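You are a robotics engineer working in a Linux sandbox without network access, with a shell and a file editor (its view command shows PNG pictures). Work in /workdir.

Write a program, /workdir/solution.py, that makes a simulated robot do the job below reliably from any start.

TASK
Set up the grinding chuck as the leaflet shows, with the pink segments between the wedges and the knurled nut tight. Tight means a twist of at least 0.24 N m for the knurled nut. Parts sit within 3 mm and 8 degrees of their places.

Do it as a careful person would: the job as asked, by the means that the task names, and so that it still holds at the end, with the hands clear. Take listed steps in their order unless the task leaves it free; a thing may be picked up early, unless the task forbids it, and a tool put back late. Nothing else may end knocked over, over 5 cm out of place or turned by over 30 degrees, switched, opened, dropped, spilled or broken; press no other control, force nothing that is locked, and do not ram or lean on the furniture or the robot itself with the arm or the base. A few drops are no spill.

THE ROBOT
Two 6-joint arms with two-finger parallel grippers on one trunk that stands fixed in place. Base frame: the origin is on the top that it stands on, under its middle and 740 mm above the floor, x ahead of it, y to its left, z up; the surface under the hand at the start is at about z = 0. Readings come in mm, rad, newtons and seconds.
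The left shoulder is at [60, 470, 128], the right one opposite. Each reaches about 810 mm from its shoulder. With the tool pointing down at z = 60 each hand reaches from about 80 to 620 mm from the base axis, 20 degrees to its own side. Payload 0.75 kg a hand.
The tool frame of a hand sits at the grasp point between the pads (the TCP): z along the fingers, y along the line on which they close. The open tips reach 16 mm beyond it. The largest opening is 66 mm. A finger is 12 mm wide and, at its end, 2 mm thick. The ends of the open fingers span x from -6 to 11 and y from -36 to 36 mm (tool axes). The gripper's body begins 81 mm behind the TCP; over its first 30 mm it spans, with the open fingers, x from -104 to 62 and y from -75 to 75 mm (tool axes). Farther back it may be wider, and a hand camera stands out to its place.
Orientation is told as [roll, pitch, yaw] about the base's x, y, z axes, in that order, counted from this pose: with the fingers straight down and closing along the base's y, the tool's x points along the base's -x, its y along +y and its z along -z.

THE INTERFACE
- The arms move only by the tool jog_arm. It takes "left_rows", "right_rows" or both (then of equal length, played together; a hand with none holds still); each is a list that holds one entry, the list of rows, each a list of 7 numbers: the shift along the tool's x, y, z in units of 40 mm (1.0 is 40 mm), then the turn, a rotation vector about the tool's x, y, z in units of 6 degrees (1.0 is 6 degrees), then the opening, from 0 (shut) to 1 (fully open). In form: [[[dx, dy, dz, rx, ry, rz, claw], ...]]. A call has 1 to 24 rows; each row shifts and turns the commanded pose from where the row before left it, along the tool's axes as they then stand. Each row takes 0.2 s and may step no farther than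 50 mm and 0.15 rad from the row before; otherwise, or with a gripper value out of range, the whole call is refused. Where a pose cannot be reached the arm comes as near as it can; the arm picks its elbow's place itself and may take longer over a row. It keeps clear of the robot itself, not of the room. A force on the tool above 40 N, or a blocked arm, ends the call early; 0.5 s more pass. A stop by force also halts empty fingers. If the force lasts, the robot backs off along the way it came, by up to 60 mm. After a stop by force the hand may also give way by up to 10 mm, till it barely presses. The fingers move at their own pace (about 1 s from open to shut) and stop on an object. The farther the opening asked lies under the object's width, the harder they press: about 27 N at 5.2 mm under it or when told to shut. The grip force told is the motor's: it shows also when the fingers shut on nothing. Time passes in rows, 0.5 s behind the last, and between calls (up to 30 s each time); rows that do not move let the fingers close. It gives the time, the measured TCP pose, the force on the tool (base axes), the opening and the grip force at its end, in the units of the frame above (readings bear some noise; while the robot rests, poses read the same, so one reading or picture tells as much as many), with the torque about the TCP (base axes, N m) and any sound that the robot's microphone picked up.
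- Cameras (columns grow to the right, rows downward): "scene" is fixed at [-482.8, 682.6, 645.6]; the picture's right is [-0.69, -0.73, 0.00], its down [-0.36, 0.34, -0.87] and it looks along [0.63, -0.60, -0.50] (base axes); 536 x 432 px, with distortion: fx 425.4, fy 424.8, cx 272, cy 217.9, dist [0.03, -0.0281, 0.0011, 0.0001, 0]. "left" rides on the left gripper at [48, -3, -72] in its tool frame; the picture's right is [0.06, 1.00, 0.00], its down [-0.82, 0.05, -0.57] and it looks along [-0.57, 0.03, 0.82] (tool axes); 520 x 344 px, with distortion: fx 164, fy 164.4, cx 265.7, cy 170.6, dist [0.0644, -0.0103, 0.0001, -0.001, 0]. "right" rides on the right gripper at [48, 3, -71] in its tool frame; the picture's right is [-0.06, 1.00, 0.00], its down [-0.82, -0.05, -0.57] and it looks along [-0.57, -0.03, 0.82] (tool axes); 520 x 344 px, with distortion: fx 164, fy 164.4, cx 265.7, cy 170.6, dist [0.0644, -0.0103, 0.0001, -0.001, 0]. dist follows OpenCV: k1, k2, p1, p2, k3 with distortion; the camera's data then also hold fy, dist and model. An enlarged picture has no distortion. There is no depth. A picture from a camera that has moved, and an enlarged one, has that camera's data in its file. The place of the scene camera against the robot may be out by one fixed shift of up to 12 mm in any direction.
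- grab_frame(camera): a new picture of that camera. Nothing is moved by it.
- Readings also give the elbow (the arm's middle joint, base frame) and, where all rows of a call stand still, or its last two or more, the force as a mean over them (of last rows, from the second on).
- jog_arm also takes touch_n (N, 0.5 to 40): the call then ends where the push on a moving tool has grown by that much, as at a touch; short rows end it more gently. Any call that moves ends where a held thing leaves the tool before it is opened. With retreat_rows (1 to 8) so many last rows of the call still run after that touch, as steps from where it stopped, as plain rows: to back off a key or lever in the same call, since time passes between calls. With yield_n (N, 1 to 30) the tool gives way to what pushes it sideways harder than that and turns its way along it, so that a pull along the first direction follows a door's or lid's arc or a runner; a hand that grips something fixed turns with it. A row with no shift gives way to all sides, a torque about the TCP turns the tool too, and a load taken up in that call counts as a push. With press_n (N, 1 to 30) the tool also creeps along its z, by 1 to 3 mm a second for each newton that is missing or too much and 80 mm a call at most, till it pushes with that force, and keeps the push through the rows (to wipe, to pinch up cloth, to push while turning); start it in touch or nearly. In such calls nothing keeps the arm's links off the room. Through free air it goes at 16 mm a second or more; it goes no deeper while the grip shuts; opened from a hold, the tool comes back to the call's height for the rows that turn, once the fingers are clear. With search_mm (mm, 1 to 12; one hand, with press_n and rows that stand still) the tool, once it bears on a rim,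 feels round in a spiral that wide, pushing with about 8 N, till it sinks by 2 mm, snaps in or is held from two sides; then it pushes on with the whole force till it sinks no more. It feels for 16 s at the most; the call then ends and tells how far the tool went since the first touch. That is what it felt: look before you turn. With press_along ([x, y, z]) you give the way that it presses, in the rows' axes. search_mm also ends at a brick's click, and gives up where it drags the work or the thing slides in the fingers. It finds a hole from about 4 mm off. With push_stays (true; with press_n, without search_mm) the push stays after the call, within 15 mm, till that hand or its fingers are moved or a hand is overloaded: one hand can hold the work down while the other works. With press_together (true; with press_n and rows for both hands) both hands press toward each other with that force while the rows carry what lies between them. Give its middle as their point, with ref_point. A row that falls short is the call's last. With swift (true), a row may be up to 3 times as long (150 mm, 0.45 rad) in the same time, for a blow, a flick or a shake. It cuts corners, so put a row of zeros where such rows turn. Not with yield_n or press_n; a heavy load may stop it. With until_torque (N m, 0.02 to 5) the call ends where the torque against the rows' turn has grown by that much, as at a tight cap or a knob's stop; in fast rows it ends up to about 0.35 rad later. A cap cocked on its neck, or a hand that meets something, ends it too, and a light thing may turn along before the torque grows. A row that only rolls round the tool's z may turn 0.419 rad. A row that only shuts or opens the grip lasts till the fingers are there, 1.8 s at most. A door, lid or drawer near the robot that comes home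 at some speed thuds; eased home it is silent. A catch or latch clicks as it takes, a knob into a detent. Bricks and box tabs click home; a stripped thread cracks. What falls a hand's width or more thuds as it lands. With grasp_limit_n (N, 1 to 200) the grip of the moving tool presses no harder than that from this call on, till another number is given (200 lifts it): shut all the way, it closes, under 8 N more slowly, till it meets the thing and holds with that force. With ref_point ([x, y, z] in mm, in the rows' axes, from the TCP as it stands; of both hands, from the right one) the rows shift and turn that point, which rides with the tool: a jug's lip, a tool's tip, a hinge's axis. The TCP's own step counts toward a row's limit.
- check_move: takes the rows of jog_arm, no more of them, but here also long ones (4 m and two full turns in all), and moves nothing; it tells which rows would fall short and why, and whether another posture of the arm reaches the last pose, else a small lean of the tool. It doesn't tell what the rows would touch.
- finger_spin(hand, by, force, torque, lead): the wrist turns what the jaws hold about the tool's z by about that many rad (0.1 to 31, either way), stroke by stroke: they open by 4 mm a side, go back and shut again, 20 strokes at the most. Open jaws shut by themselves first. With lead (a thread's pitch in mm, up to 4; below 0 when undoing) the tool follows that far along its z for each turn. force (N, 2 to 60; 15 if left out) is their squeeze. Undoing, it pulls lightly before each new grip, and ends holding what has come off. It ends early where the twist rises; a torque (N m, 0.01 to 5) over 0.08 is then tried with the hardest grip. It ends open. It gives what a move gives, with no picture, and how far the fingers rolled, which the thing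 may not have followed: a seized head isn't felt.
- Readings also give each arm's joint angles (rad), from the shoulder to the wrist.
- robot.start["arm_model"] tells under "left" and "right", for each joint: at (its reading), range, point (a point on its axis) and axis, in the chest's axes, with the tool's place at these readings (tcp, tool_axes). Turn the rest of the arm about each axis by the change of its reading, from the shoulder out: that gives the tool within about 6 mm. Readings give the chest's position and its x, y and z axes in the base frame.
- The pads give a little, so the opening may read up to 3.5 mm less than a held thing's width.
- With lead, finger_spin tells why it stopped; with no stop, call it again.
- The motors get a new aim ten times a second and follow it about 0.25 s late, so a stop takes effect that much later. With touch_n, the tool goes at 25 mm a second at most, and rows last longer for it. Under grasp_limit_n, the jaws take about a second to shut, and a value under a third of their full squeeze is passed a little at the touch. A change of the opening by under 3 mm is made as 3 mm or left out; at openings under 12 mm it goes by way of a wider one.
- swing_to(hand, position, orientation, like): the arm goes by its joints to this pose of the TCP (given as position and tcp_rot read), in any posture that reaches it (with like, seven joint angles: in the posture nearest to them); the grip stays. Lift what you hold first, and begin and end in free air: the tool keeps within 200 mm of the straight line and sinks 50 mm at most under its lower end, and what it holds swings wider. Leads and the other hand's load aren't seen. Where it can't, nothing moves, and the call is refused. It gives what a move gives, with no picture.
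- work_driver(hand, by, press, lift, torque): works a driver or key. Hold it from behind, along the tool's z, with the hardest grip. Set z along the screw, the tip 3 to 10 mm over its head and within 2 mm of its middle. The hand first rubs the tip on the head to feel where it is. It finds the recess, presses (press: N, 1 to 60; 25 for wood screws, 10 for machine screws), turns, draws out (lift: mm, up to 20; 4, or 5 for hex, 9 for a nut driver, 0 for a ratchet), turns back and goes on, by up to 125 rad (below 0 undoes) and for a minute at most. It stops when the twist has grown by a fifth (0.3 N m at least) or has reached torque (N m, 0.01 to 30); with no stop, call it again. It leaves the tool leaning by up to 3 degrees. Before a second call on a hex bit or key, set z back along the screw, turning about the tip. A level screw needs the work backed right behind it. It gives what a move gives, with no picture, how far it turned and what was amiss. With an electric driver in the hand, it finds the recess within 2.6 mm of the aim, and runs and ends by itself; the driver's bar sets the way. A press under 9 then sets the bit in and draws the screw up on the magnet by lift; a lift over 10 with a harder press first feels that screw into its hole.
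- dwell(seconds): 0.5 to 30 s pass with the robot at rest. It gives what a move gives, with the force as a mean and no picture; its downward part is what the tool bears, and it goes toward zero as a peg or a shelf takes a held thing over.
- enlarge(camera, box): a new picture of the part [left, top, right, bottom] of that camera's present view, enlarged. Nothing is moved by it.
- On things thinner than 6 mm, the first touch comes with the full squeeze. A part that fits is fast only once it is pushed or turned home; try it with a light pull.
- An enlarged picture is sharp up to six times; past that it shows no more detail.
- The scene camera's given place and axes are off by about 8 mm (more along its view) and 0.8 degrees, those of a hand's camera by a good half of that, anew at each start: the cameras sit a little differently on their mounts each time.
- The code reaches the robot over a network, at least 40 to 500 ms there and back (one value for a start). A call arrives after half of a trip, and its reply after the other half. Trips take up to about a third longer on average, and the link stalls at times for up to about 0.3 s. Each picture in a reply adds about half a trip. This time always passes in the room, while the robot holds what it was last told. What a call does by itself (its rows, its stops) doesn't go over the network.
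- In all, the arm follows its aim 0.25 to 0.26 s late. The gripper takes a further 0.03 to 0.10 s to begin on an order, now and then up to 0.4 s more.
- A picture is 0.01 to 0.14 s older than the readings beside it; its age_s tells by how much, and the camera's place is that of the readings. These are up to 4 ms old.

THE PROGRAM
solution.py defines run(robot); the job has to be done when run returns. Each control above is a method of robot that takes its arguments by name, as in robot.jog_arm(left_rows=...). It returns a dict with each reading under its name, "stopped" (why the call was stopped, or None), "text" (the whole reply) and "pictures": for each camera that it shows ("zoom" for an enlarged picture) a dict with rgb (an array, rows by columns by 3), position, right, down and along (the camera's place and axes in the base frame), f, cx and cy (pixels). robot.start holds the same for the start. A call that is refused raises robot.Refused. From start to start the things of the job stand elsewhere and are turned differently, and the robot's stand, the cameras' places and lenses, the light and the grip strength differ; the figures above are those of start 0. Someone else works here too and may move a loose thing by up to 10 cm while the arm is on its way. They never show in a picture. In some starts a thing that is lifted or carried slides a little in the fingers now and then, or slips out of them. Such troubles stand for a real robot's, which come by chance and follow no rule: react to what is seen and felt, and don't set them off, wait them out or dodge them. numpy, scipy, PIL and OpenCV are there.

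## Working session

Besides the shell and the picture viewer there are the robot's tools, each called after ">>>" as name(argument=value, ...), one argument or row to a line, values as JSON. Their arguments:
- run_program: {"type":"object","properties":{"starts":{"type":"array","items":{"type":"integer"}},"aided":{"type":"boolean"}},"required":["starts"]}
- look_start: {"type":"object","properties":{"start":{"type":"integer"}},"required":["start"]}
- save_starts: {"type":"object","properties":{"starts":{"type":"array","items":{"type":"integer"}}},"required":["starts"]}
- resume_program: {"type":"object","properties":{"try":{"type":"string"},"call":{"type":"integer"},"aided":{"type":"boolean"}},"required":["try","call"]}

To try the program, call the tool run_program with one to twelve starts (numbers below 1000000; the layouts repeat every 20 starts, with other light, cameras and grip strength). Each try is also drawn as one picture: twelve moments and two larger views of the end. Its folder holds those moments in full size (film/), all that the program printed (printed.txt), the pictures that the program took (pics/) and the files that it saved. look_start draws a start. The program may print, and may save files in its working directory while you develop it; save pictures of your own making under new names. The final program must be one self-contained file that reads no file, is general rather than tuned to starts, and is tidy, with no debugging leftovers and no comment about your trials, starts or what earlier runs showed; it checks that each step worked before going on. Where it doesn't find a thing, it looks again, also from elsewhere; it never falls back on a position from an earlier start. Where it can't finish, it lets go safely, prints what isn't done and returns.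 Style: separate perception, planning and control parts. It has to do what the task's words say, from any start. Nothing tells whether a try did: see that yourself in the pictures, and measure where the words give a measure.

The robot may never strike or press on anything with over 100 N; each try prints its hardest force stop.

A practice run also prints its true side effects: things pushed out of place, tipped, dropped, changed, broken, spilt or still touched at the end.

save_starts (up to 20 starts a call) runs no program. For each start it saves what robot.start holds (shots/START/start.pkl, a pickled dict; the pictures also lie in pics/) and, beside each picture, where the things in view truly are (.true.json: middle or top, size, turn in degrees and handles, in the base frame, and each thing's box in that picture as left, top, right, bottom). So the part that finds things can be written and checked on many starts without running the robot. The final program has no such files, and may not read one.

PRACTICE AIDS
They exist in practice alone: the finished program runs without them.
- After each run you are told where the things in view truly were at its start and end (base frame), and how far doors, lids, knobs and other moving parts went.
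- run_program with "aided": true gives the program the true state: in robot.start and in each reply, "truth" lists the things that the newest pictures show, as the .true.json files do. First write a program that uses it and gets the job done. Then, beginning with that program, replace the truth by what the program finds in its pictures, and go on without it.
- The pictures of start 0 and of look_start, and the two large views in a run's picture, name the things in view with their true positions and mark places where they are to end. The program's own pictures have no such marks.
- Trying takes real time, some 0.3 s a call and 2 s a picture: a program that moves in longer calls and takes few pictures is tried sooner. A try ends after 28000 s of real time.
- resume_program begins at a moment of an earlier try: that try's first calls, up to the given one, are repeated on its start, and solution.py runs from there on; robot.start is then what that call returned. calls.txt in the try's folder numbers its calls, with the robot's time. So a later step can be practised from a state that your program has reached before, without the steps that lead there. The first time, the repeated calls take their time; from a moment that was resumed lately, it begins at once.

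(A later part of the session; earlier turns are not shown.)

```bash
cd /workdir; cat src/c_fit.py src/d_find.py
```

```text
# ------------------------------------------------------------------- perception: model fitting

class Picture:
    """One enlarged, and so undistorted, picture."""

    def __init__(self, data):
        self.rgb = data["rgb"]
        self.f = np.array([data["f"], data.get("fy", data["f"])], float)
        self.centre = np.array([data["cx"], data["cy"]]) - 0.5
        self.size = np.array(self.rgb.shape[1::-1])
        r, g, b = np.moveaxis(np.log(self.rgb.astype(np.float32) + 20), 2, 0)
        self.tones = np.dstack([(r + g + b) / 3, 1.2 * (r - b), 0.7 * (r + b - 2 * g)])

    def project(self, points):
        return points[..., :2] / np.maximum(points[..., 2:], 1.0) * self.f + self.centre

    def holds(self, pixels, border):
        return ((pixels > border) & (pixels < self.size - 1 - border)).all(-1)

    def sample(self, pixels, image=None):
        pixels = pixels.astype(np.float32)
        return cv2.remap(self.tones if image is None else image, pixels[..., 0], pixels[..., 1], cv2.INTER_LINEAR,
                         borderMode=cv2.BORDER_REPLICATE)

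    def silhouette(self, triangles):
        """Mask of what these triangles, given in the camera's frame, cover."""
        mask = np.zeros(self.size[::-1], np.uint8)
        for corners in self.project(triangles[(triangles[..., 2] > 5).all(1)]):
            cv2.fillConvexPoly(mask, np.round(corners * 8).astype(np.int32), 1, shift=3)
        return mask

    def edges_across(self, pixels, along, reach, blur):
        """Offsets and strengths of the five best edges found square to each piece of line."""
        across = np.c_[-along[:, 1], along[:, 0]]
        half = int(np.ceil(reach + 2 * blur + 1))
        steps = np.arange(-half, half + 1.0)
        grid = pixels[:, None] + steps[:, None] * across[:, None]
        profile = sum(self.sample(grid + k * max(1, 0.8 * blur) * along[:, None]) for k in range(-2, 3)) / 5
        slope = np.linalg.norm(gaussian_filter1d(profile, blur, axis=1, order=1, mode="nearest"), axis=2)
        slope *= 2.5 * np.sqrt(blur * blur + 0.6) * self.holds(grid, 1)
        a, b, c = slope[:, :-2], slope[:, 1:-1], slope[:, 2:]
        peaks = np.where((b > a) & (b >= c) & (a > 0) & (c > 0) & (np.abs(steps[1:-1]) <= reach), b, 0)
        best = np.argsort(-peaks, 1)[:, :5]
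        a, b, c, peaks = (np.take_along_axis(x, best, 1) for x in (a, b, c, peaks))
        return across, steps[1:-1][best] + (peaks > 0) * 0.5 * (a - c) / np.minimum(a - 2 * b + c, -1e-9), peaks


class Shot:
    """The pictures that a hand's camera took from one place, sharpest first."""

    def __init__(self, pictures, joints, gap, calibration):
        self.pictures = sorted(pictures, key=lambda p: -p.f[0])
        self.joints, self.gap, self.calibration = joints, gap, calibration
        self.fingers = finger_triangles(gap)
        self.update()

    def update(self):
        self.hand = self.calibration.hand(self.joints)
        self.camera = self.hand @ self.calibration.mount

    def on_plane(self, picture, pixel, height):
        """The point of the level plane at this height that a pixel shows."""
        ray = self.camera[:3, :3] @ np.r_[(pixel - picture.centre) / picture.f, 1]
        return self.camera[:3, 3] + ray * (height - self.camera[2, 3]) / min(ray[2], -0.05)

    def sees(self, points):
        """Which of these points of the room lie in a picture and not behind the fingers."""
        local = apply(inv(self.camera), points)
        inside = np.any([p.holds(p.project(local), 3) for p in self.pictures], 0) & (local[:, 2] > 10)
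        inside[inside] = ~hidden(local[inside], apply(inv(self.calibration.mount), self.fingers))
        return inside


def hidden(points, triangles, slack=2.0):
    """Which points lie behind a triangle; all in the camera's frame."""
    if not len(triangles) or not len(points):
        return np.zeros(len(points), bool)
    a, b, c = triangles.swapaxes(0, 1)
    dual = np.stack([np.cross(b, c), np.cross(c, a), np.cross(a, b)])
    volume = (dual[0] * a).sum(1)
    front = volume < -1e-6
    dual = (dual[:, front] / volume[front, None]).astype(np.float32)
    nearer = (points * (1 - slack / np.linalg.norm(points, axis=1))[:, None]).astype(np.float32)
    u, v, w = (nearer @ d.T for d in dual)
    return ((u >= 0) & (v >= 0) & (w >= 0) & (u + v + w > 1)).any(1)


def visible_points(shot, shape, T, blockers):
    to_camera = inv(shot.camera)
    chosen = shape.facing((inv(T) @ shot.camera)[:3, 3])
    if not len(shape.triangles):
        return chosen
    chosen = chosen[shot.sees(apply(T, shape.points[chosen]))]
    triangles = apply(to_camera, np.vstack([apply(T, shape.triangles), blockers]))
    return chosen[~hidden(apply(to_camera @ T, shape.points[chosen]), triangles)]


class Match:
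    """The edges in one picture that may belong to some points of a shape; scale is their doubt in rad."""

    def __init__(self, shot, picture, shape, chosen, T, scale):
        self.picture, self.to_camera, self.points = picture, inv(shot.camera), shape.points[chosen]
        local = apply(self.to_camera @ T, self.points)
        pixels = picture.project(local)
        along = picture.project(apply(self.to_camera @ T, self.points + 0.1 * shape.tangent[chosen])) - pixels
        self.sigma = max(0.7, scale * picture.f[0])
        self.across, offsets, strength = picture.edges_across(
            pixels, unit(along), max(3, 3.5 * scale * picture.f[0]), max(0.8, 0.35 * scale * picture.f[0]))
        self.places = (pixels * self.across).sum(1)[:, None] + offsets
        self.trust = strength ** 2 / (strength ** 2 + 0.06 ** 2) * np.sqrt(strength / (strength + 0.1))
        foreshortening = np.linalg.norm(along, axis=1) * local[:, 2] / (0.1 * picture.f[0])
        self.weight = shape.weight[chosen] * np.minimum(1, 1.3 * foreshortening)

    def equations(self, T):
        """Normal equations for a small move of the shape in its own frame, and how well it agrees now."""
        T = self.to_camera @ T
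        local = apply(T, self.points)
        misses = self.places - (self.picture.project(local) * self.across).sum(1)[:, None]
        belief = self.trust * np.exp(-0.5 * (misses / self.sigma) ** 2)
        total = belief.sum(1)
        miss = (belief * misses).sum(1) / (total + 1e-12)
        slope = self.across * self.picture.f / local[:, 2:]
        shift = np.c_[slope, -(slope * local[:, :2]).sum(1) / local[:, 2]] @ T[:3, :3]
        J = np.c_[shift, np.cross(self.points, shift)]
        weighted = J * (total / (total + 0.15) * self.weight / (2 * self.sigma) ** 2)[:, None]
        return weighted.T @ J, weighted.T @ miss, belief.max(1) @ self.weight


class Fit:
    """A shape's pose, the share of its edges that were found, their number, and the pose's information."""

    def __init__(self, T, score=0.0, support=0.0, information=None):
        self.pose, self.score, self.support, self.information = T, score, support, information


def doubt(x, y, z, roll, pitch, yaw):
    """Information matrix for standard deviations in mm and degrees along a shape's own axes."""
    return np.diag(1 / np.r_[x, y, z, np.radians([roll, pitch, yaw])] ** 2)


def table_doubt(T, sideways, height, lean, yaw):
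    """The same for standard deviations along and about the room's axes, of a shape at T."""
    axes = np.kron(np.eye(2), T[:3, :3])
    return axes.T @ doubt(sideways, sideways, height, lean, lean, yaw) @ axes


def fit(shots, shape, T, prior, scales, blockers=NO_TRIANGLES, anchor=None):
    """Pull a shape onto the edges in the shots, coarse to fine (scales in mrad), tied to anchor by prior."""
    anchor = T if anchor is None else anchor
    result = Fit(T)
    for scale in scales:
        matches = []
        for shot in shots:
            chosen = visible_points(shot, shape, T, blockers)
            for picture in shot.pictures:
                inside = picture.holds(picture.project(apply(inv(shot.camera) @ T, shape.points[chosen])), 4)
                if inside.any():
                    matches.append(Match(shot, picture, shape, chosen[inside], T, scale / 1000))
                chosen = chosen[~inside]
        if not matches:
            return Fit(T)
        for _ in range(5):
            H, b, agreement = (sum(terms) for terms in zip(*(m.equations(T) for m in matches)))
            T = T @ twist(1.3 * np.linalg.solve(H + prior, b + prior @ untwist(inv(T) @ anchor)))
        support = sum(m.weight.sum() for m in matches)
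        result = Fit(T, agreement / support, support, H)
    return result


def best_fit(shots, shape, guesses, prior, coarse, fine, blockers=NO_TRIANGLES, anchor=None, keep=2):
    """Fit all guesses coarsely, the most promising ones finely, and give the best."""
    rough = [(fit(shots, shape, T, prior, coarse, blockers, anchor), T if anchor is None else anchor) for T in guesses]
    rough.sort(key=lambda pair: -pair[0].score)
    return max((fit(shots, shape, f.pose, prior, fine, blockers, a) for f, a in rough[:keep]), key=lambda f: f.score)


def refit(shot, shape, T, prior, blockers, others, clear=0.7):
    """Fit a shape that is probably still near T; a pose farther off, or near one of the others, must agree clearly better."""
    best = fit([shot], shape, T, prior, (5, 3, 2), blockers)
    rival = fit([shot], shape, T, prior, (20, 10, 5, 2), blockers)
    best = rival if rival.score > best.score + 0.02 else best
    if best.score < clear:
        rival = best_fit([shot], shape, others, prior, (20, 10), (5, 2), blockers)
    return rival if rival.score > best.score + 0.1 else best


# ---------------------------------------------------------------------- perception: finding things

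def fit_fingers(shot):
    """Where the fingertips are seen to be; the camera may sit a centimetre off its stated place."""
    guesses = [shot.camera @ pose([x, 0, z]) @ inv(shot.calibration.mount) for x in (0, -3, 3) for z in (0, -8, 8)]
    return best_fit([shot], finger_outline(shot.gap), guesses, doubt(6, 6, 6, 0.7, 0.7, 0.9), (30, 15, 8), (5, 3, 2, 1),
                    anchor=shot.hand)


def wood_colour(shots):
    """The commonest chroma in these shots."""
    chroma = np.vstack([p.tones[::6, ::6, 1:].reshape(-1, 2) for shot in shots for p in shot.pictures])
    warm = chroma[chroma[:, 0] > np.percentile(chroma[:, 0], 35)]
    return np.median(warm, 0)


def colour_shares(picture, wood):
    """For each colour, how much each pixel has of it, from 0 to 1."""
    chroma = cv2.GaussianBlur(picture.tones[..., 1:], (0, 0), 1.0)
    near = np.linalg.norm(chroma - wood, axis=2) < 0.12
    chroma = chroma - (np.median(chroma[near], 0) if near.mean() > 0.05 else wood)
    cost = np.array([((chroma - np.float32(offset)) ** 2).sum(2) for offset in COLOURS.values()]) / 0.03
    belief = np.exp(cost.min(0) - cost)
    return dict(zip(COLOURS, belief / belief.sum(0)))


class TopView:
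    """Some measure of the pictures, laid out on a level plane and seen from above."""

    ORIGIN, STEP, SIZE = np.array([-100, -500]), 3, (230, 334)

    def __init__(self, shots, height, measure):
        cells = np.stack(np.meshgrid(*(np.arange(n) * self.STEP + o for n, o in zip(self.SIZE, self.ORIGIN)), [height]), -1)[:, :, 0]
        total, count = np.zeros(self.SIZE[::-1]), np.zeros(self.SIZE[::-1])
        for shot in shots:
            local = apply(inv(shot.camera), cells)
            for picture in shot.pictures:
                pixels = picture.project(local)
                inside = picture.holds(pixels, 0) & (local[..., 2] > 10)
                total += inside * picture.sample(pixels, measure(shot, picture).astype(np.float32))
                count += inside
        self.values, self.known = total / np.maximum(count, 1), (count > 0) * 1.0
        self.y, self.x = np.mgrid[-85:86, -85:86] * self.STEP

    def contrast(self, inside, outside, enough):
        """For each place, the mean under one mask of (x, y) less that under another, discounted where less than enough of them is seen."""
        shares, means = [], []
        for mask in (inside, outside):
            share, total = (cv2.filter2D(image, -1, mask / mask.sum(), borderType=cv2.BORDER_CONSTANT)
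                            for image in (self.known, self.values))
            shares.append(share)
            means.append(total / (share + 1e-3))
        return (means[0] - means[1]) * np.minimum(1, np.minimum(*shares) / enough)

    def peak(self, merit):
        return np.r_[self.ORIGIN + self.STEP * np.array(np.unravel_index(merit.argmax(), merit.shape)[::-1]), 0]

    def strike_out(self, merit, centre, radius):
        cv2.circle(merit, [int(v) for v in (centre[:2] - self.ORIGIN) / self.STEP], int(radius / self.STEP), -1, -1)


def fit_chuck_roughly(shot, guess):
    """The chuck's place, but not its turn, from a shot that is not yet calibrated."""
    loose = doubt(15, 15, 10, 2, 2, 1)
    found = fit([shot], CHUCK, guess, loose, (20, 12, 6, 3, 2))
    if found.score < 0.62:
        shifted = [guess @ pose(s) for s in ((0, 0, 0), (15, 0, 0), (-15, 0, 0), (0, 15, 0), (0, -15, 0))]
        found = max(found, best_fit([shot], CHUCK, shifted, loose, (40, 25), (15, 8, 4, 2)), key=lambda f: f.score)
    return found


def turn_to_pins(shots, chuck):
    """The chuck's pose turned so that its pins are where the shots show them."""
    guesses = [chuck @ yawed(a) for a in range(-30, 30, 3)]
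    return best_fit(shots, PINS, guesses, doubt(0.1, 0.1, 0.1, 0.02, 0.02, 2), (5,), (4, 2)).pose


def find_chuck(shots):
    """Try the places that look most like a dark disc, apart from the robot; None if none is the chuck."""
    view = TopView(shots, 23, lambda _, p: p.tones[..., 0] < np.percentile(p.tones[..., 0], 70) - 0.4)
    distance = np.hypot(view.x, view.y)
    merit = view.contrast(distance < 72, (distance > 86) & (distance < 101), 0.4)
    for centre, radius in [((0, 0), 110)] + [(foot, 170) for foot in FEET]:
        view.strike_out(merit, np.array(centre), radius)
    for _ in range(4):
        guess = pose(view.peak(merit))
        view.strike_out(merit, guess[:3, 3], 45)
        shot = max(shots, key=lambda s: s.sees(apply(guess, CHUCK.points[::10])).sum())
        found = fit_chuck_roughly(shot, guess)
        if found.support > 150 and found.score > 0.42:
            return pose([*found.pose[:2, 3], 0])
    return None


def find_leaflet(shots, woods):
    """The leaflet's pose, from where its long front edge and its corners cover the wood; None if it isn't seen."""
    view = TopView(shots, 0, lambda shot, p: np.clip(3.5 * (0.9 - colour_shares(p, woods[shot.calibration])["wood"]), 0, 1))
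    best = (0.4, None)
    for yaw in range(-30, 31, 2):
        x, y = np.tensordot(yawed(-yaw)[:2, :2], [view.x, view.y], 1)
        beyond = abs(y) - LEAFLET_HALF
        inner = (x > 0) & (x < 15) & (beyond < 0)
        front = view.contrast(inner, (x < 0) & (x > -15) & (beyond < 0), 0.9)
        ends = view.contrast(inner & (beyond > -25), (abs(x) < 15) & (beyond > 0) & (beyond < 25), 0.9)
        merit = (2 * front + ends) / 3
        for foot in FEET:
            view.strike_out(merit, np.array(foot), 220)
        if merit.max() > best[0]:
            best = (merit.max(), yawed(yaw, view.peak(merit)))
    return best[1] if best[1] is None else fit(shots, LEAFLET, best[1], doubt(3, 3, 0.3, 0.1, 0.1, 1), (8, 4, 3)).pose


def in_plain_view(shot, solid, T, blockers):
    """Whether a shot would show a solid at this pose whole, near enough and from above."""
    ray = T[:3, 3] - shot.camera[:3, 3]
    corners = apply(T, solid.corners)
    shown = shot.sees(corners) & ~hidden(apply(inv(shot.camera), corners), apply(inv(shot.camera), blockers))
    return shown.mean() > 0.85 and np.linalg.norm(ray[:2]) < -ray[2]


def outline_guesses(shot, picture, share, kind, seed, rests):
    """Poses in which a part would cover the patch of its colour round a seed pixel, best first, with their merit."""
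    to_camera, guesses = inv(shot.camera), []
    for rest in rests:
        height = apply(rest, kind.middle)[2]
        T = pose(shot.on_plane(picture, seed, height) - UP * height) @ rest
        corners = picture.project(apply(to_camera @ T, kind.solid.corners)) - seed
        half = int(min(np.abs(corners).max(), 200)) + 7
        shape = np.zeros((2 * half + 1,) * 2, np.uint8)
        if kind is STAR:
            for triangle in picture.project(apply(to_camera @ T, kind.solid.triangles)) - seed:
                cv2.fillConvexPoly(shape, np.round(triangle + half).astype(np.int32), 1)
        else:
            cv2.fillConvexPoly(shape, cv2.convexHull(np.round(corners + half).astype(np.int32)), 1)
        band = np.ones((9, 9), np.uint8)
        rim, outside = shape - cv2.erode(shape, band), cv2.dilate(shape, band) - shape
        kernel = 0.5 * shape / shape.sum() + 0.5 * rim / rim.sum() - 0.7 * outside / outside.sum()
        reach = int(0.6 * half)
        patch = cv2.getRectSubPix(share, (2 * (half + reach) + 1,) * 2, seed.tolist())
        _, merit, _, place = cv2.minMaxLoc(cv2.matchTemplate(patch, kernel.astype(np.float32), cv2.TM_CCORR))
        guesses.append((merit, pose(shot.on_plane(picture, seed + place - reach, height) - UP * height) @ rest))
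    return sorted(guesses, key=lambda guess: -guess[0])


def fit_loose_part(shot, kind, guesses, blockers):
    fits = [fit([shot], kind.solid, T, table_doubt(T, 5, 2, 0.5, 8), (12, 7, 4), blockers) for T in guesses]
    fits = sorted(fits, key=lambda f: -f.score)[:2]
    return max((fit([shot], kind.solid, f.pose, table_doubt(f.pose, 2, 1, 0.5, 3), (2.5, 1.5), blockers) for f in fits),
               key=lambda f: f.score)


def find_parts(shot, wood, blockers):
    """The loose parts that a shot shows whole, apart from what the blockers' triangles cover: (kind, fit) pairs."""
    to_camera, found = inv(shot.camera), []
    for picture in shot.pictures:
        pixels_per_mm = picture.f[0] / shot.camera[2, 3]
        covered = picture.silhouette(apply(to_camera, np.vstack([blockers, apply(shot.hand, shot.fingers)])))
        shares = {colour: (share * (1 - covered)).astype(np.float32) for colour, share in colour_shares(picture, wood).items()}
        narrow = depth_in(patch_of(shares["grey"])) < 32 * pixels_per_mm
        # Pink turns white where it is overexposed, so it is searched together with grey.
        for colours in (("grey", "pink"), ("red",), ("brass",)):
            share = sum(shares[colour] for colour in colours)
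            patch = patch_of(share) & ((depth_in(narrow) > 34 * pixels_per_mm) | (shares["grey"] < 0.5))
            while True:
                _, depth, _, seed = cv2.minMaxLoc(depth_in(np.pad(patch, 1))[1:-1, 1:-1])
                if depth < 4.5 * pixels_per_mm:
                    break
                cv2.circle(patch, seed, int(1.5 * depth) + 1, 0, -1)
                near = {colour: cv2.getRectSubPix(shares[colour], (int(3 * depth),) * 2, seed).mean() for colour in colours}
                kinds = [kind for kind in KINDS if near.get(kind.colour, 0) > 0.1
                         and shot.on_plane(picture, seed, 0.6 * kind.height)[0] > TABLE_EDGE]
                kind, result = identify(shot, picture, share, kinds, np.array(seed, float), blockers)
                if kind:
                    patch &= 1 - cv2.dilate(picture.silhouette(apply(to_camera @ result.pose, kind.solid.triangles)), np.ones((7, 7)))
                    if shot.sees(apply(result.pose, kind.solid.corners)).mean() > 0.75:
                        found.append((kind, result))
    return found


def patch_of(share):
    return cv2.morphologyEx((share > 0.5).astype(np.uint8), cv2.MORPH_CLOSE, np.ones((5, 5)))


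def depth_in(mask):
    return cv2.distanceTransform(mask.astype(np.uint8), cv2.DIST_L2, 3)


def identify(shot, picture, share, kinds, seed, blockers):
    """Which of these kinds the patch round a seed pixel is, standing or else fallen, and its fit."""
    best = (0.68, None, None)
    for fallen in (False, True):
        for kind in kinds:
            guesses = outline_guesses(shot, picture, share, kind, seed, kind.fallen if fallen else kind.standing)
            if guesses and guesses[0][0] > 0.32:
                merit = guesses[0][0]
                result = fit_loose_part(shot, kind, [T for m, T in guesses[:5] if m > merit - 0.12], blockers)
                best = max(best, (result.score + 0.5 * merit - 0.06 * fallen, kind, result), key=lambda entry: entry[0])
        if best[0] > 0.88:
            break
    return best[1:]
```

```bash
cd /workdir; cat src/e_kin.py src/f_plan.py
```

```text
# ---------------------------------------------------------------- kinematics and calibration

JOINTS = [0, 1, 3, 4, 5, 6]


class Chain:
    """An arm's kinematics as its motors read them."""

    def __init__(self, start, side):
        model, chest = start["arm_model"][side], np.round(start["chest position"])
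        self.rest, self.limits = np.array(model["at"])[JOINTS], np.array(model["range"])[JOINTS]
        self.pivots, self.axes = np.array(model["point"])[JOINTS] + chest, unit(np.array(model["axis"])[JOINTS])
        self.mirror = np.sign(self.axes[0, 2])
        self.tool = pose(model["tcp"] + chest, squared(np.array(model["tool_axes"]).T))

    def links(self, joints):
        R, p, pivots, axes = np.eye(3), np.zeros(3), [], []
        for pivot, axis, angle in zip(self.pivots, self.axes, joints - self.rest):
            pivots.append(R @ pivot + p)
            axes.append(R @ axis)
            R = R @ turn(axis * angle)
            p = pivots[-1] - R @ pivot
        return pose(p, R) @ self.tool, np.array(pivots), np.array(axes)

    def forward(self, joints):
        return self.links(joints)[0]

    def jacobian(self, joints):
        T, pivots, axes = self.links(joints)
        return T, np.vstack([np.cross(axes, T[:3, 3] - pivots).T, axes.T])

    def inverse(self, target, joints):
        """Joint angles for a tool pose, found from a posture near it; None if there are none."""
        for _ in range(40):
            T, J = self.jacobian(joints)
            error = untwist(inv(T) @ target).reshape(2, 3) @ T[:3, :3].T
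            step = np.linalg.lstsq(J, error.ravel(), rcond=None)[0]
            joints = joints + step * min(1, 0.4 / max(np.abs(step).max(), 1e-9))
            if np.abs(step).max() < 1e-5:
                return joints
        return None

    def allows(self, joints, margin=0.08):
        return joints is not None and (joints > self.limits[:, 0] + margin).all() and (joints < self.limits[:, 1] - margin).all()

    def posture(self, target):
        """Elbow-up joint angles for a tool pose, with the wrist roll inside its range."""
        wrist = apply(target, np.array([0, 0, -200.0])) - self.pivots[1]
        upper, fore = (complex(np.hypot(*d[:2]) * np.sign(d[0]), d[2]) for d in np.diff(self.pivots[[1, 2, 4]], axis=0))
        span = complex(np.hypot(*wrist[:2]), wrist[2])
        rise = np.arccos(np.clip((abs(upper) ** 2 + abs(span) ** 2 - abs(fore) ** 2) / (2 * abs(upper * span)), -1, 1))
        elbow = abs(upper) * np.exp(1j * (np.angle(span) + rise))
        lean, bend = self.rest[1:3] + np.angle([upper / elbow, fore / upper * elbow / (span - elbow)])
        guess = np.array([self.mirror * np.arctan2(wrist[1], wrist[0]), lean, bend, 0, np.pi - lean - bend, 0])
        offset = inv(self.forward(guess)) @ target
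        guess[5] = self.mirror * np.arctan2(offset[1, 0], offset[0, 0])
        joints = self.inverse(target, guess)
        if joints is not None:
            joints[5] = (joints[5] + np.pi) % (2 * np.pi) - np.pi
        return joints


class Calibration:
    """Where an arm's hand and camera truly are: a shifted base, joint offsets and a shifted camera."""

    SIGMA = np.r_[[2.0] * 3, 0.015, 0.01, 0.008, 0.045, 0.03, 0.045, [6.0] * 3, [0.012] * 3]

    def __init__(self, chain, nominal_mount):
        self.chain, self.nominal_mount, self.values = chain, nominal_mount, np.zeros(15)
        self.chuck_sights, self.finger_sights = [], []

    @property
    def mount(self):
        return self.nominal_mount @ twist(self.values[9:])

    def hand(self, joints):
        return pose(self.values[:3]) @ self.chain.forward(joints + self.values[3:9])

    def joints(self, hand, near=None):
        target = pose(-self.values[:3]) @ hand
        joints = self.chain.posture(target) if near is None else self.chain.inverse(target, near + self.values[3:9])
        return None if joints is None else joints - self.values[3:9]

    @staticmethod
    def sight(shot, found, floor):
        """A fit as the camera saw it, with a matrix that turns a pose error into standard deviations."""
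        covariance = np.linalg.inv(found.information + doubt(*[50] * 6)) + np.linalg.inv(floor)
        return shot.joints, inv(shot.camera) @ found.pose, np.linalg.cholesky(np.linalg.inv(covariance)).T

    def misses(self, chuck):
        mount = self.mount
        return ([scale @ untwist(inv(self.hand(joints) @ mount @ seen) @ chuck) for joints, seen, scale in self.chuck_sights]
                + [scale @ untwist(inv(mount @ seen)) for _, seen, scale in self.finger_sights])


def adjust(calibrations, chuck):
    """Make the arms' calibrations and the chuck's place on the table agree with all sights; gives that place."""
    def residuals(x):
        rows = []
        for calibration, values in zip(calibrations, x[3:].reshape(len(calibrations), -1)):
            calibration.values = values
            rows += calibration.misses(yawed(x[2], [x[0], x[1], 0]))
        return np.array(rows)

    x = np.concatenate([chuck[:2, 3], [yaw_of(chuck)], *(c.values for c in calibrations)])
    sigma = np.concatenate([[100, 100, 30], *[Calibration.SIGMA] * len(calibrations)])
    for _ in range(4):
        now = residuals(x)
        J = np.array([residuals(x + step) - now for step in np.diag(1e-5 * sigma)]) / 1e-5
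        weights = np.ones((len(now), 1))
        for _ in range(8):
            A = (J * weights).reshape(len(x), -1)
            step = np.linalg.solve(A @ J.reshape(len(x), -1).T + np.eye(len(x)), -A @ now.ravel() - np.r_[0, 0, 0, (x / sigma)[3:]])
            weights = 1 / (1 + ((now + np.tensordot(step, J, 1)) ** 2).sum(1, keepdims=True) / 25)
        x = x + step * sigma
        if np.abs(step).max() < 0.1:
            break
    residuals(x)
    return yawed(x[2], [x[0], x[1], 0])


# ------------------------------------------------------------------------------------ planning

ROOMY = 10.0


class Obstacle:
    """The convex hull of some points, grown by a margin."""

    def __init__(self, corners, margin=0.0):
        corners = corners.reshape(-1, 3)
        planes = np.unique(ConvexHull(corners).equations.round(3), axis=0)
        self.normals, self.offsets = planes[:, :3].T, planes[:, 3] - margin
        self.low, self.high = corners.min(0) - margin - 2 * ROOMY, corners.max(0) + margin + 2 * ROOMY


def room(obstacles, balls):
    """The least distance from obstacles to balls (x, y, z, radius), up to ROOMY."""
    least, low, high = ROOMY, balls[:, :3].min(0), balls[:, :3].max(0)
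    for o in obstacles:
        if (low < o.high).all() and (high > o.low).all():
            near = balls[((balls[:, :3] > o.low) & (balls[:, :3] < o.high)).all(1)]
            least = ((near[:, :3] @ o.normals + o.offsets).max(1) - near[:, 3]).min(initial=least)
    return least


def box_balls(box, step, radius):
    sides = [np.linspace(a, b, int((b - a) / step) + 2) for a, b in zip(box[::2], box[1::2])]
    points = np.stack(np.meshgrid(*sides), -1).reshape(-1, 3)
    points = points[((points == box[::2]) | (points == box[1::2])).any(1)]
    return np.c_[points, np.full(len(points), radius)]


def finger_balls():
    rings = [(-1.65 - 0.354 * h, 8.45 + 0.196 * h, 0, 1.6 + 0.46 * h, TIP - h, 0.1 * h) for h in range(0, 60, 4)]
    rings += [(-22, 28, 0, 32, z, 5) for z in range(-45, -85, -8)]
    return np.vstack([box_balls(np.array([*ring[:5], ring[4]]), 8, ring[5]) for ring in rings])


FINGER = np.unique(finger_balls(), axis=0)
PALM = np.vstack([box_balls(np.array(box), 12, 5) for box in (
    (-28, 28, -75, 75, -102, -80), (-104, -28, -25, 25, -142, -100), (28, 62, -10, 12, -90, -66), (-30, 30, -30, 30, -230, -100))])
ROBOT = [Obstacle(loft, 4) for loft in ROBOT_LOFTS]


def hand_balls(gap):
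    finger = FINGER + [0, gap / 2, 0, 0]
    return np.vstack([PALM, finger, finger * [1, -1, 1, 1]])


def moved(T, balls):
    return np.c_[apply(T, balls[:, :3]), balls[:, 3]]


class Part:
    """A part that lies somewhere; seat is the number of its place on the chuck once it is there."""

    def __init__(self, kind, T, seat=None):
        lowest = apply(T, kind.solid.corners)[:, 2].min()
        T = raised(T, -lowest) if lowest < 7 else T
        self.kind, self.pose, self.seat = kind, T, seat
        self.triangles, self.middle = apply(T, kind.solid.triangles), apply(T, kind.middle)
        self.obstacle = Obstacle(apply(T, kind.solid.corners))

    def matches(self, T):
        """Whether the part at another pose would take nearly the same room."""
        corners = apply(T, self.kind.solid.corners)
        return (corners @ self.obstacle.normals + self.obstacle.offsets).max() < 4

    def views(self):
        """Its pose, and that of the same part upside down if it is alike at both ends."""
        return [self.pose] + [self.pose @ self.kind.flip] * (self.kind is not STAR)


class World:
    """What is known to be on the table. setbacks are the (arm, hand pose, extra cost) of moves that failed."""

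    def __init__(self):
        self.chuck, self.leaflet = None, None
        self.parts, self.furniture, self.chuck_body, self.setbacks = [], [], [], []

    def furnish(self, chuck, leaflet):
        """Put chuck and leaflet in their places; what is on the chuck goes along."""
        self.parts = self.loose() + [Part(p.kind, chuck @ p.kind.seats[p.seat], p.seat) for p in self.seated()]
        self.chuck, self.leaflet = chuck, leaflet
        self.chuck_body = [Obstacle(apply(chuck, column(78, 23)))]
        self.furniture = [Obstacle(apply(chuck, column(5, 68))), Obstacle(apply(leaflet, LEAFLET.corners), 8)]

    def loose(self, kind=None):
        return [p for p in self.parts if p.seat is None and kind in (None, p.kind)]

    def seated(self, kind=None):
        return [p for p in self.parts if p.seat is not None and kind in (None, p.kind)]

    def forget(self, part):
        self.parts = [p for p in self.parts if p is not part]

    def free_seats(self, kind):
        return sorted(set(range(len(kind.seats))) - {p.seat for p in self.seated(kind)})

    def next_kind(self):
        """The first kind of which a part is still to be put in; with the star on, those under it are out of reach."""
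        return next((kind for kind in KINDS[2 * bool(self.seated(STAR)):] if self.free_seats(kind)), None)

    def missing(self):
        return [kind for kind in KINDS if len(self.loose(kind)) < len(self.free_seats(kind))]

    def faces_near(self, T, skip=None):
        """The triangles of the parts that may hide what is at a pose."""
        return np.vstack([NO_TRIANGLES] + [p.triangles for p in self.parts if p is not skip and apart(p.pose, T) < 110])

    def known_faces(self):
        return np.vstack([ROBOT_FACES, apply(self.leaflet, LEAFLET.triangles), apply(self.chuck, CHUCK.triangles),
                          *(p.triangles for p in self.parts)])

    def assembly(self, skip=None):
        """The chuck with what is on it, in its own frame."""
        return Group([(CHUCK, pose())] + [(p.kind.solid, inv(self.chuck) @ p.pose) for p in self.seated() if p is not skip])

    def room(self, arm, joints, balls, skip=None, firmness=1):
        """The room round a hand; that to the table and the chuck, whose places are sure, counts firmness times."""
        true, read = moved(arm.calibration.hand(joints), balls), moved(arm.chain.forward(joints), balls)
        firm = min((true[:, 2] - true[:, 3]).min(), room(self.chuck_body + [p.obstacle for p in self.seated() if p is not skip], true))
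        return min(firmness * firm, room(ROBOT, read) + 4,
                   room(ROBOT + self.furniture + [p.obstacle for p in self.loose() if p is not skip], true))

    def setback(self, arm, hand):
        return sum(cost for other, T, cost in self.setbacks
                   if other is arm and np.linalg.norm((T - hand)[:3, 3]) < 4 and angle_between(T, hand) < 5)


class Grasp:
    """A hand pose in a part's frame: the pads touch at contact and close along the y axis of frame, tilted about it."""

    def __init__(self, contact, frame, tilt, width, cost=0.0, pad=3.4):
        self.contact, self.width, self.cost = np.array(contact), width, cost
        self.hand = pose(contact) @ frame @ pitched(tilt) @ pose([-pad, 0, 5 - TIP])


TILTS = (0, *(sign * tilt for tilt in (12, 24, 35, 45, 55, 67, 78, 90, 102, 114) for sign in (1, -1)))


def block_grasps(height, aside, edge, width):
    """By the inner and outer face, in their middle or aside; else by the two outer edges; else by the tapered sides."""
    ways = ((-0.25, 0, 90, 20.5, 0), (-0.3, aside, 90, 20.3, 10), (-0.3, -aside, 90, 20.3, 10),
            (edge, 0, 0, width, 14), (-3, 0, 0, width - 3, 25))
    return [Grasp([x, y, height], hand_down([0, 0, 0], yaw + flip), tilt, across, cost)
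            for x, y, yaw, across, cost in ways for flip in (0, 180) for tilt in TILTS]


def end_grasps(height):
    """By top and bottom, for a block that lies."""
    return [Grasp(UP * height / 2, pitched(90) @ yawed(yaw), tilt, height, 15) for yaw in (90, -90) for tilt in range(0, 360, 15)]


def ring_grasps(height, width, tilts, pad=3.4):
    return [Grasp(UP * height, hand_down([0, 0, 0], yaw), tilt, width, pad=pad) for yaw in range(0, 360, 30) for tilt in tilts]


GRASPS = {WEDGE: block_grasps(17, 6, 8.4, 30) + end_grasps(22), SEGMENT: block_grasps(44, 9, 7, 41),
          STAR: ring_grasps(11.5, 30, TILTS[:5]), WASHER: ring_grasps(7.2, 24, TILTS[:11]), NUT: ring_grasps(8.5, 32, TILTS[:11], pad=0)}
PICK_PLAY, RELEASE_PLAY = 14, 10


def straight_up(arm, joints, height):
    """Joint waypoints from a posture towards that with the hand this much higher, as far as the arm can go."""
    hand, path = arm.calibration.hand(joints), [joints]
    for rise in np.linspace(0, height, int(abs(height) / 25) + 2)[1:]:
        joints = arm.calibration.joints(raised(hand, rise), joints)
        if not arm.chain.allows(joints):
            break
        path.append(joints)
    return path


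def lean_cost(hand):
    return 0.075 * lean_of(hand) + 0.002 * lean_of(hand) ** 2


def awkwardness(world, arm, hand, gap, skip):
    """The cost of coming straight down to a hand pose; infinite where there is no room for it."""
    joints = arm.calibration.joints(hand) if lean_of(hand) < 68 and arm.sign * hand[1, 3] > -140 else None
    if not arm.chain.allows(joints, 0.2):
        return np.inf
    balls = hand_balls(gap)
    least = world.room(arm, joints, balls, skip, 10)
    path = straight_up(arm, joints, 70) if least > 0 else []
    if len(path) < 4:
        return np.inf
    least = min(least, *(world.room(arm, q, balls, skip, 10) for q in path[1:]))
    strain = lean_cost(hand) + 0.5 * joints[5] ** 2 + 0.2 * max(0, -arm.sign * hand[1, 3] - 60)
    return np.inf if least < 0 else 0.3 * (9 - min(9, least)) ** 2 + strain + world.setback(arm, hand)


class Transfer:
    """One arm's job of taking a part, seen as lying at start, to a goal pose; seat is None for a goal on the table."""

    def __init__(self, cost, arm, part, start, grasp, seat, goal):
        self.cost, self.arm, self.part, self.start = cost, arm, part, start
        self.grasp, self.seat, self.goal = grasp, seat, goal


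def cheapest_transfer(world, arms, parts, goals, most_lean=68):
    """The best way to take any of the parts, all of one kind, to any of the (cost, seat, pose) goals; None if there is none.

    The goals differ only in place and yaw.
    """
    best, some_goal = Transfer(np.inf, *[None] * 6), goals[0][2]
    grasps = [(g.cost + lean_cost(some_goal @ g.hand), g) for g in GRASPS[parts[0].kind] if lean_of(some_goal @ g.hand) < most_lean]
    for (bound, grasp), arm in itertools.product(sorted(grasps, key=lambda entry: entry[0]), arms):
        options = [(awkwardness(world, arm, T @ grasp.hand, grasp.width + PICK_PLAY, p) + (arm.sign * T[1, 3] < 0) * 20, p, T)
                   for p in parts for T in p.views() if bound + lean_cost(T @ grasp.hand) < best.cost]
        cost, part, start = min(options, key=lambda option: option[0], default=(np.inf, None, None))
        for total, seat, goal in goals:
            if total + cost + bound < best.cost:
                total += cost + grasp.cost + awkwardness(world, arm, goal @ grasp.hand, grasp.width + RELEASE_PLAY, part)
                if total < best.cost:
                    best = Transfer(total, arm, part, start, grasp, seat, goal)
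    return best if best.arm else None


def seat_goals(world, kind):
    """The free seats; the cramped ones beside the robot's post are to be filled first, while there is a choice of parts."""
    turns = range(0, 360, {0: 90, 60: 60, 360: 360}[kind.repeat])
    seats = [(seat, world.chuck @ kind.seats[seat]) for seat in world.free_seats(kind)]
    seats.sort(key=lambda entry: apart(entry[1], pose()))
    return [(2 * rank, seat, T @ yawed(a)) for rank, (seat, T) in enumerate(seats) for a in turns]


def free_spot(world, near, skip):
    """The roomiest place on the table on the same side of the chuck as a pose."""
    side = 1 if near[1, 3] > world.chuck[1, 3] else -1
    others = [(p.pose, p.kind.radius) for p in world.loose() if p is not skip] + [(world.chuck, 78)]
    spots = [pose([x, side * y, 0]) for x in range(100, 221, 20) for y in range(120, 301, 20)]
    return max(spots, key=lambda T: min(110, *(apart(T, other) - radius for other, radius in others)) - 0.02 * apart(T, near))


def to_seat(world, arms, parts, most_lean):
    return cheapest_transfer(world, arms, parts, seat_goals(world, parts[0].kind), 1 if parts[0].kind is NUT else most_lean)


def to_table(world, arms, part, rest, sequel):
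    """The best way to put a part at a free spot, resting like rest, counting the transfer that sequel plans from there."""
    spot = free_spot(world, part.pose, part)
    there = [Part(part.kind, spot @ yawed(yaw) @ rest) for yaw in range(0, 360 if part.kind.repeat == 360 else 1, 45)]
    goals = [(onward.cost, None, onward.part.pose) for onward in map(sequel, there) if onward]
    return cheapest_transfer(world, arms, [part], goals) if goals else None


def stand_up(world, arms, part):
    return to_table(world, arms, part, pose(), lambda there: to_seat(world, arms, [there], 15))


def lay_out(world, arms, part):
    """Move a part that cannot be stood up from where it lies to where it can."""
    rests = sorted(part.kind.lying, key=lambda rest: -max(rest[2, :3] @ T[2, :3] for T in part.views()))
    return next(filter(None, (to_table(world, arms, part, rest, lambda there: stand_up(world, arms, there)) for rest in rests)), None)


def set_down_pose(world, arm, kind, grasp, near):
    """A pose on the table, upright if possible, in which a part that is held with this grasp can be left."""
    spot = free_spot(world, near, None)
    rests = [pose()] + [rest @ flip for rest in kind.lying for flip in (pose(), kind.flip)]
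    return min((spot @ yawed(yaw) @ rest for rest in rests for yaw in range(0, 360, 45)),
               key=lambda T: awkwardness(world, arm, T @ grasp.hand, grasp.width + RELEASE_PLAY, None) - 30 * T[2, 2])


def plan_transfer(world, arms, kind):
    """Take a part straight to a seat if that can be done well; else first into the open; else clear a neighbour away."""
    parts = [p for p in world.loose(kind) if apart(pose(p.middle), world.chuck) < 85] or world.loose(kind)
    direct = to_seat(world, arms, parts, 40)
    if direct and direct.cost < 30:
        return direct
    staged = next(filter(None, (stand_up(world, arms, part) for part in parts)), None)
    if direct or staged:
        return direct if direct and (not staged or direct.cost < staged.cost + 5) else staged
    neighbours = [p for p in world.loose() if p not in parts and any(apart(p.pose, q.pose) < 75 + p.kind.radius for q in parts)]
    for part in parts + sorted(neighbours, key=lambda p: min(apart(p.pose, q.pose) for q in parts)):
        transfer = part in neighbours and stand_up(world, arms, part) or lay_out(world, arms, part)
        if transfer:
            return transfer
    raise Trouble(f"there is no room to grasp the {kind.name}")


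def plan_route(world, arm, goal, load=None):
    """Joint waypoints to a hand pose: straight up, across and straight down, no higher than needed."""
    end = arm.calibration.joints(goal)
    if not arm.chain.allows(end):
        raise Blocked(f"the {arm.side} arm cannot reach its target")
    bare = hand_balls(arm.gap)
    balls = bare if load is None else np.vstack([bare, np.c_[load, np.full(len(load), 2)]])

    def least_room(path):
        return min(world.room(arm, q, balls) for a, b in zip(path, path[1:])
                   for q in np.linspace(a, b, int(np.abs((b - a) * [500, 500, 400, 250, 250, 110]).sum() / 20) + 2))

    best, at_ends = (-np.inf, None), min(world.room(arm, q, bare) for q in (arm.joints, end))
    for rise, by_hub in itertools.product((0, 20, 45, 75, 120, -50, -100), (False, True)):
        height = max(max(arm.hand[2, 3], goal[2, 3]) + rise, min(arm.hand[2, 3], goal[2, 3]))
        up, down = (straight_up(arm, q, max(0, height - T[2, 3])) for q, T in ((arm.joints, arm.hand), (end, goal)))
        hub = arm.calibration.joints(hand_down([170, arm.sign * 190, min(height, 260)], 0))
        via = [np.r_[hub[:5], leg[-1][5]] for leg in (up, down)] * by_hub
        legs = [world.room(arm, q, bare) + 5 for q in up[1:] + down[1:]]
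        least = min([least_room([up[-1], *via, down[-1]]), *legs])
        if least > best[0] + 1:
            best = (least, up[1:] + via + down[::-1])
        if best[0] > 8:
            break
    if best[0] < min(0, at_ends) - 3:
        raise Blocked(f"there is no free way for the {arm.side} arm")
    return best[1]
```

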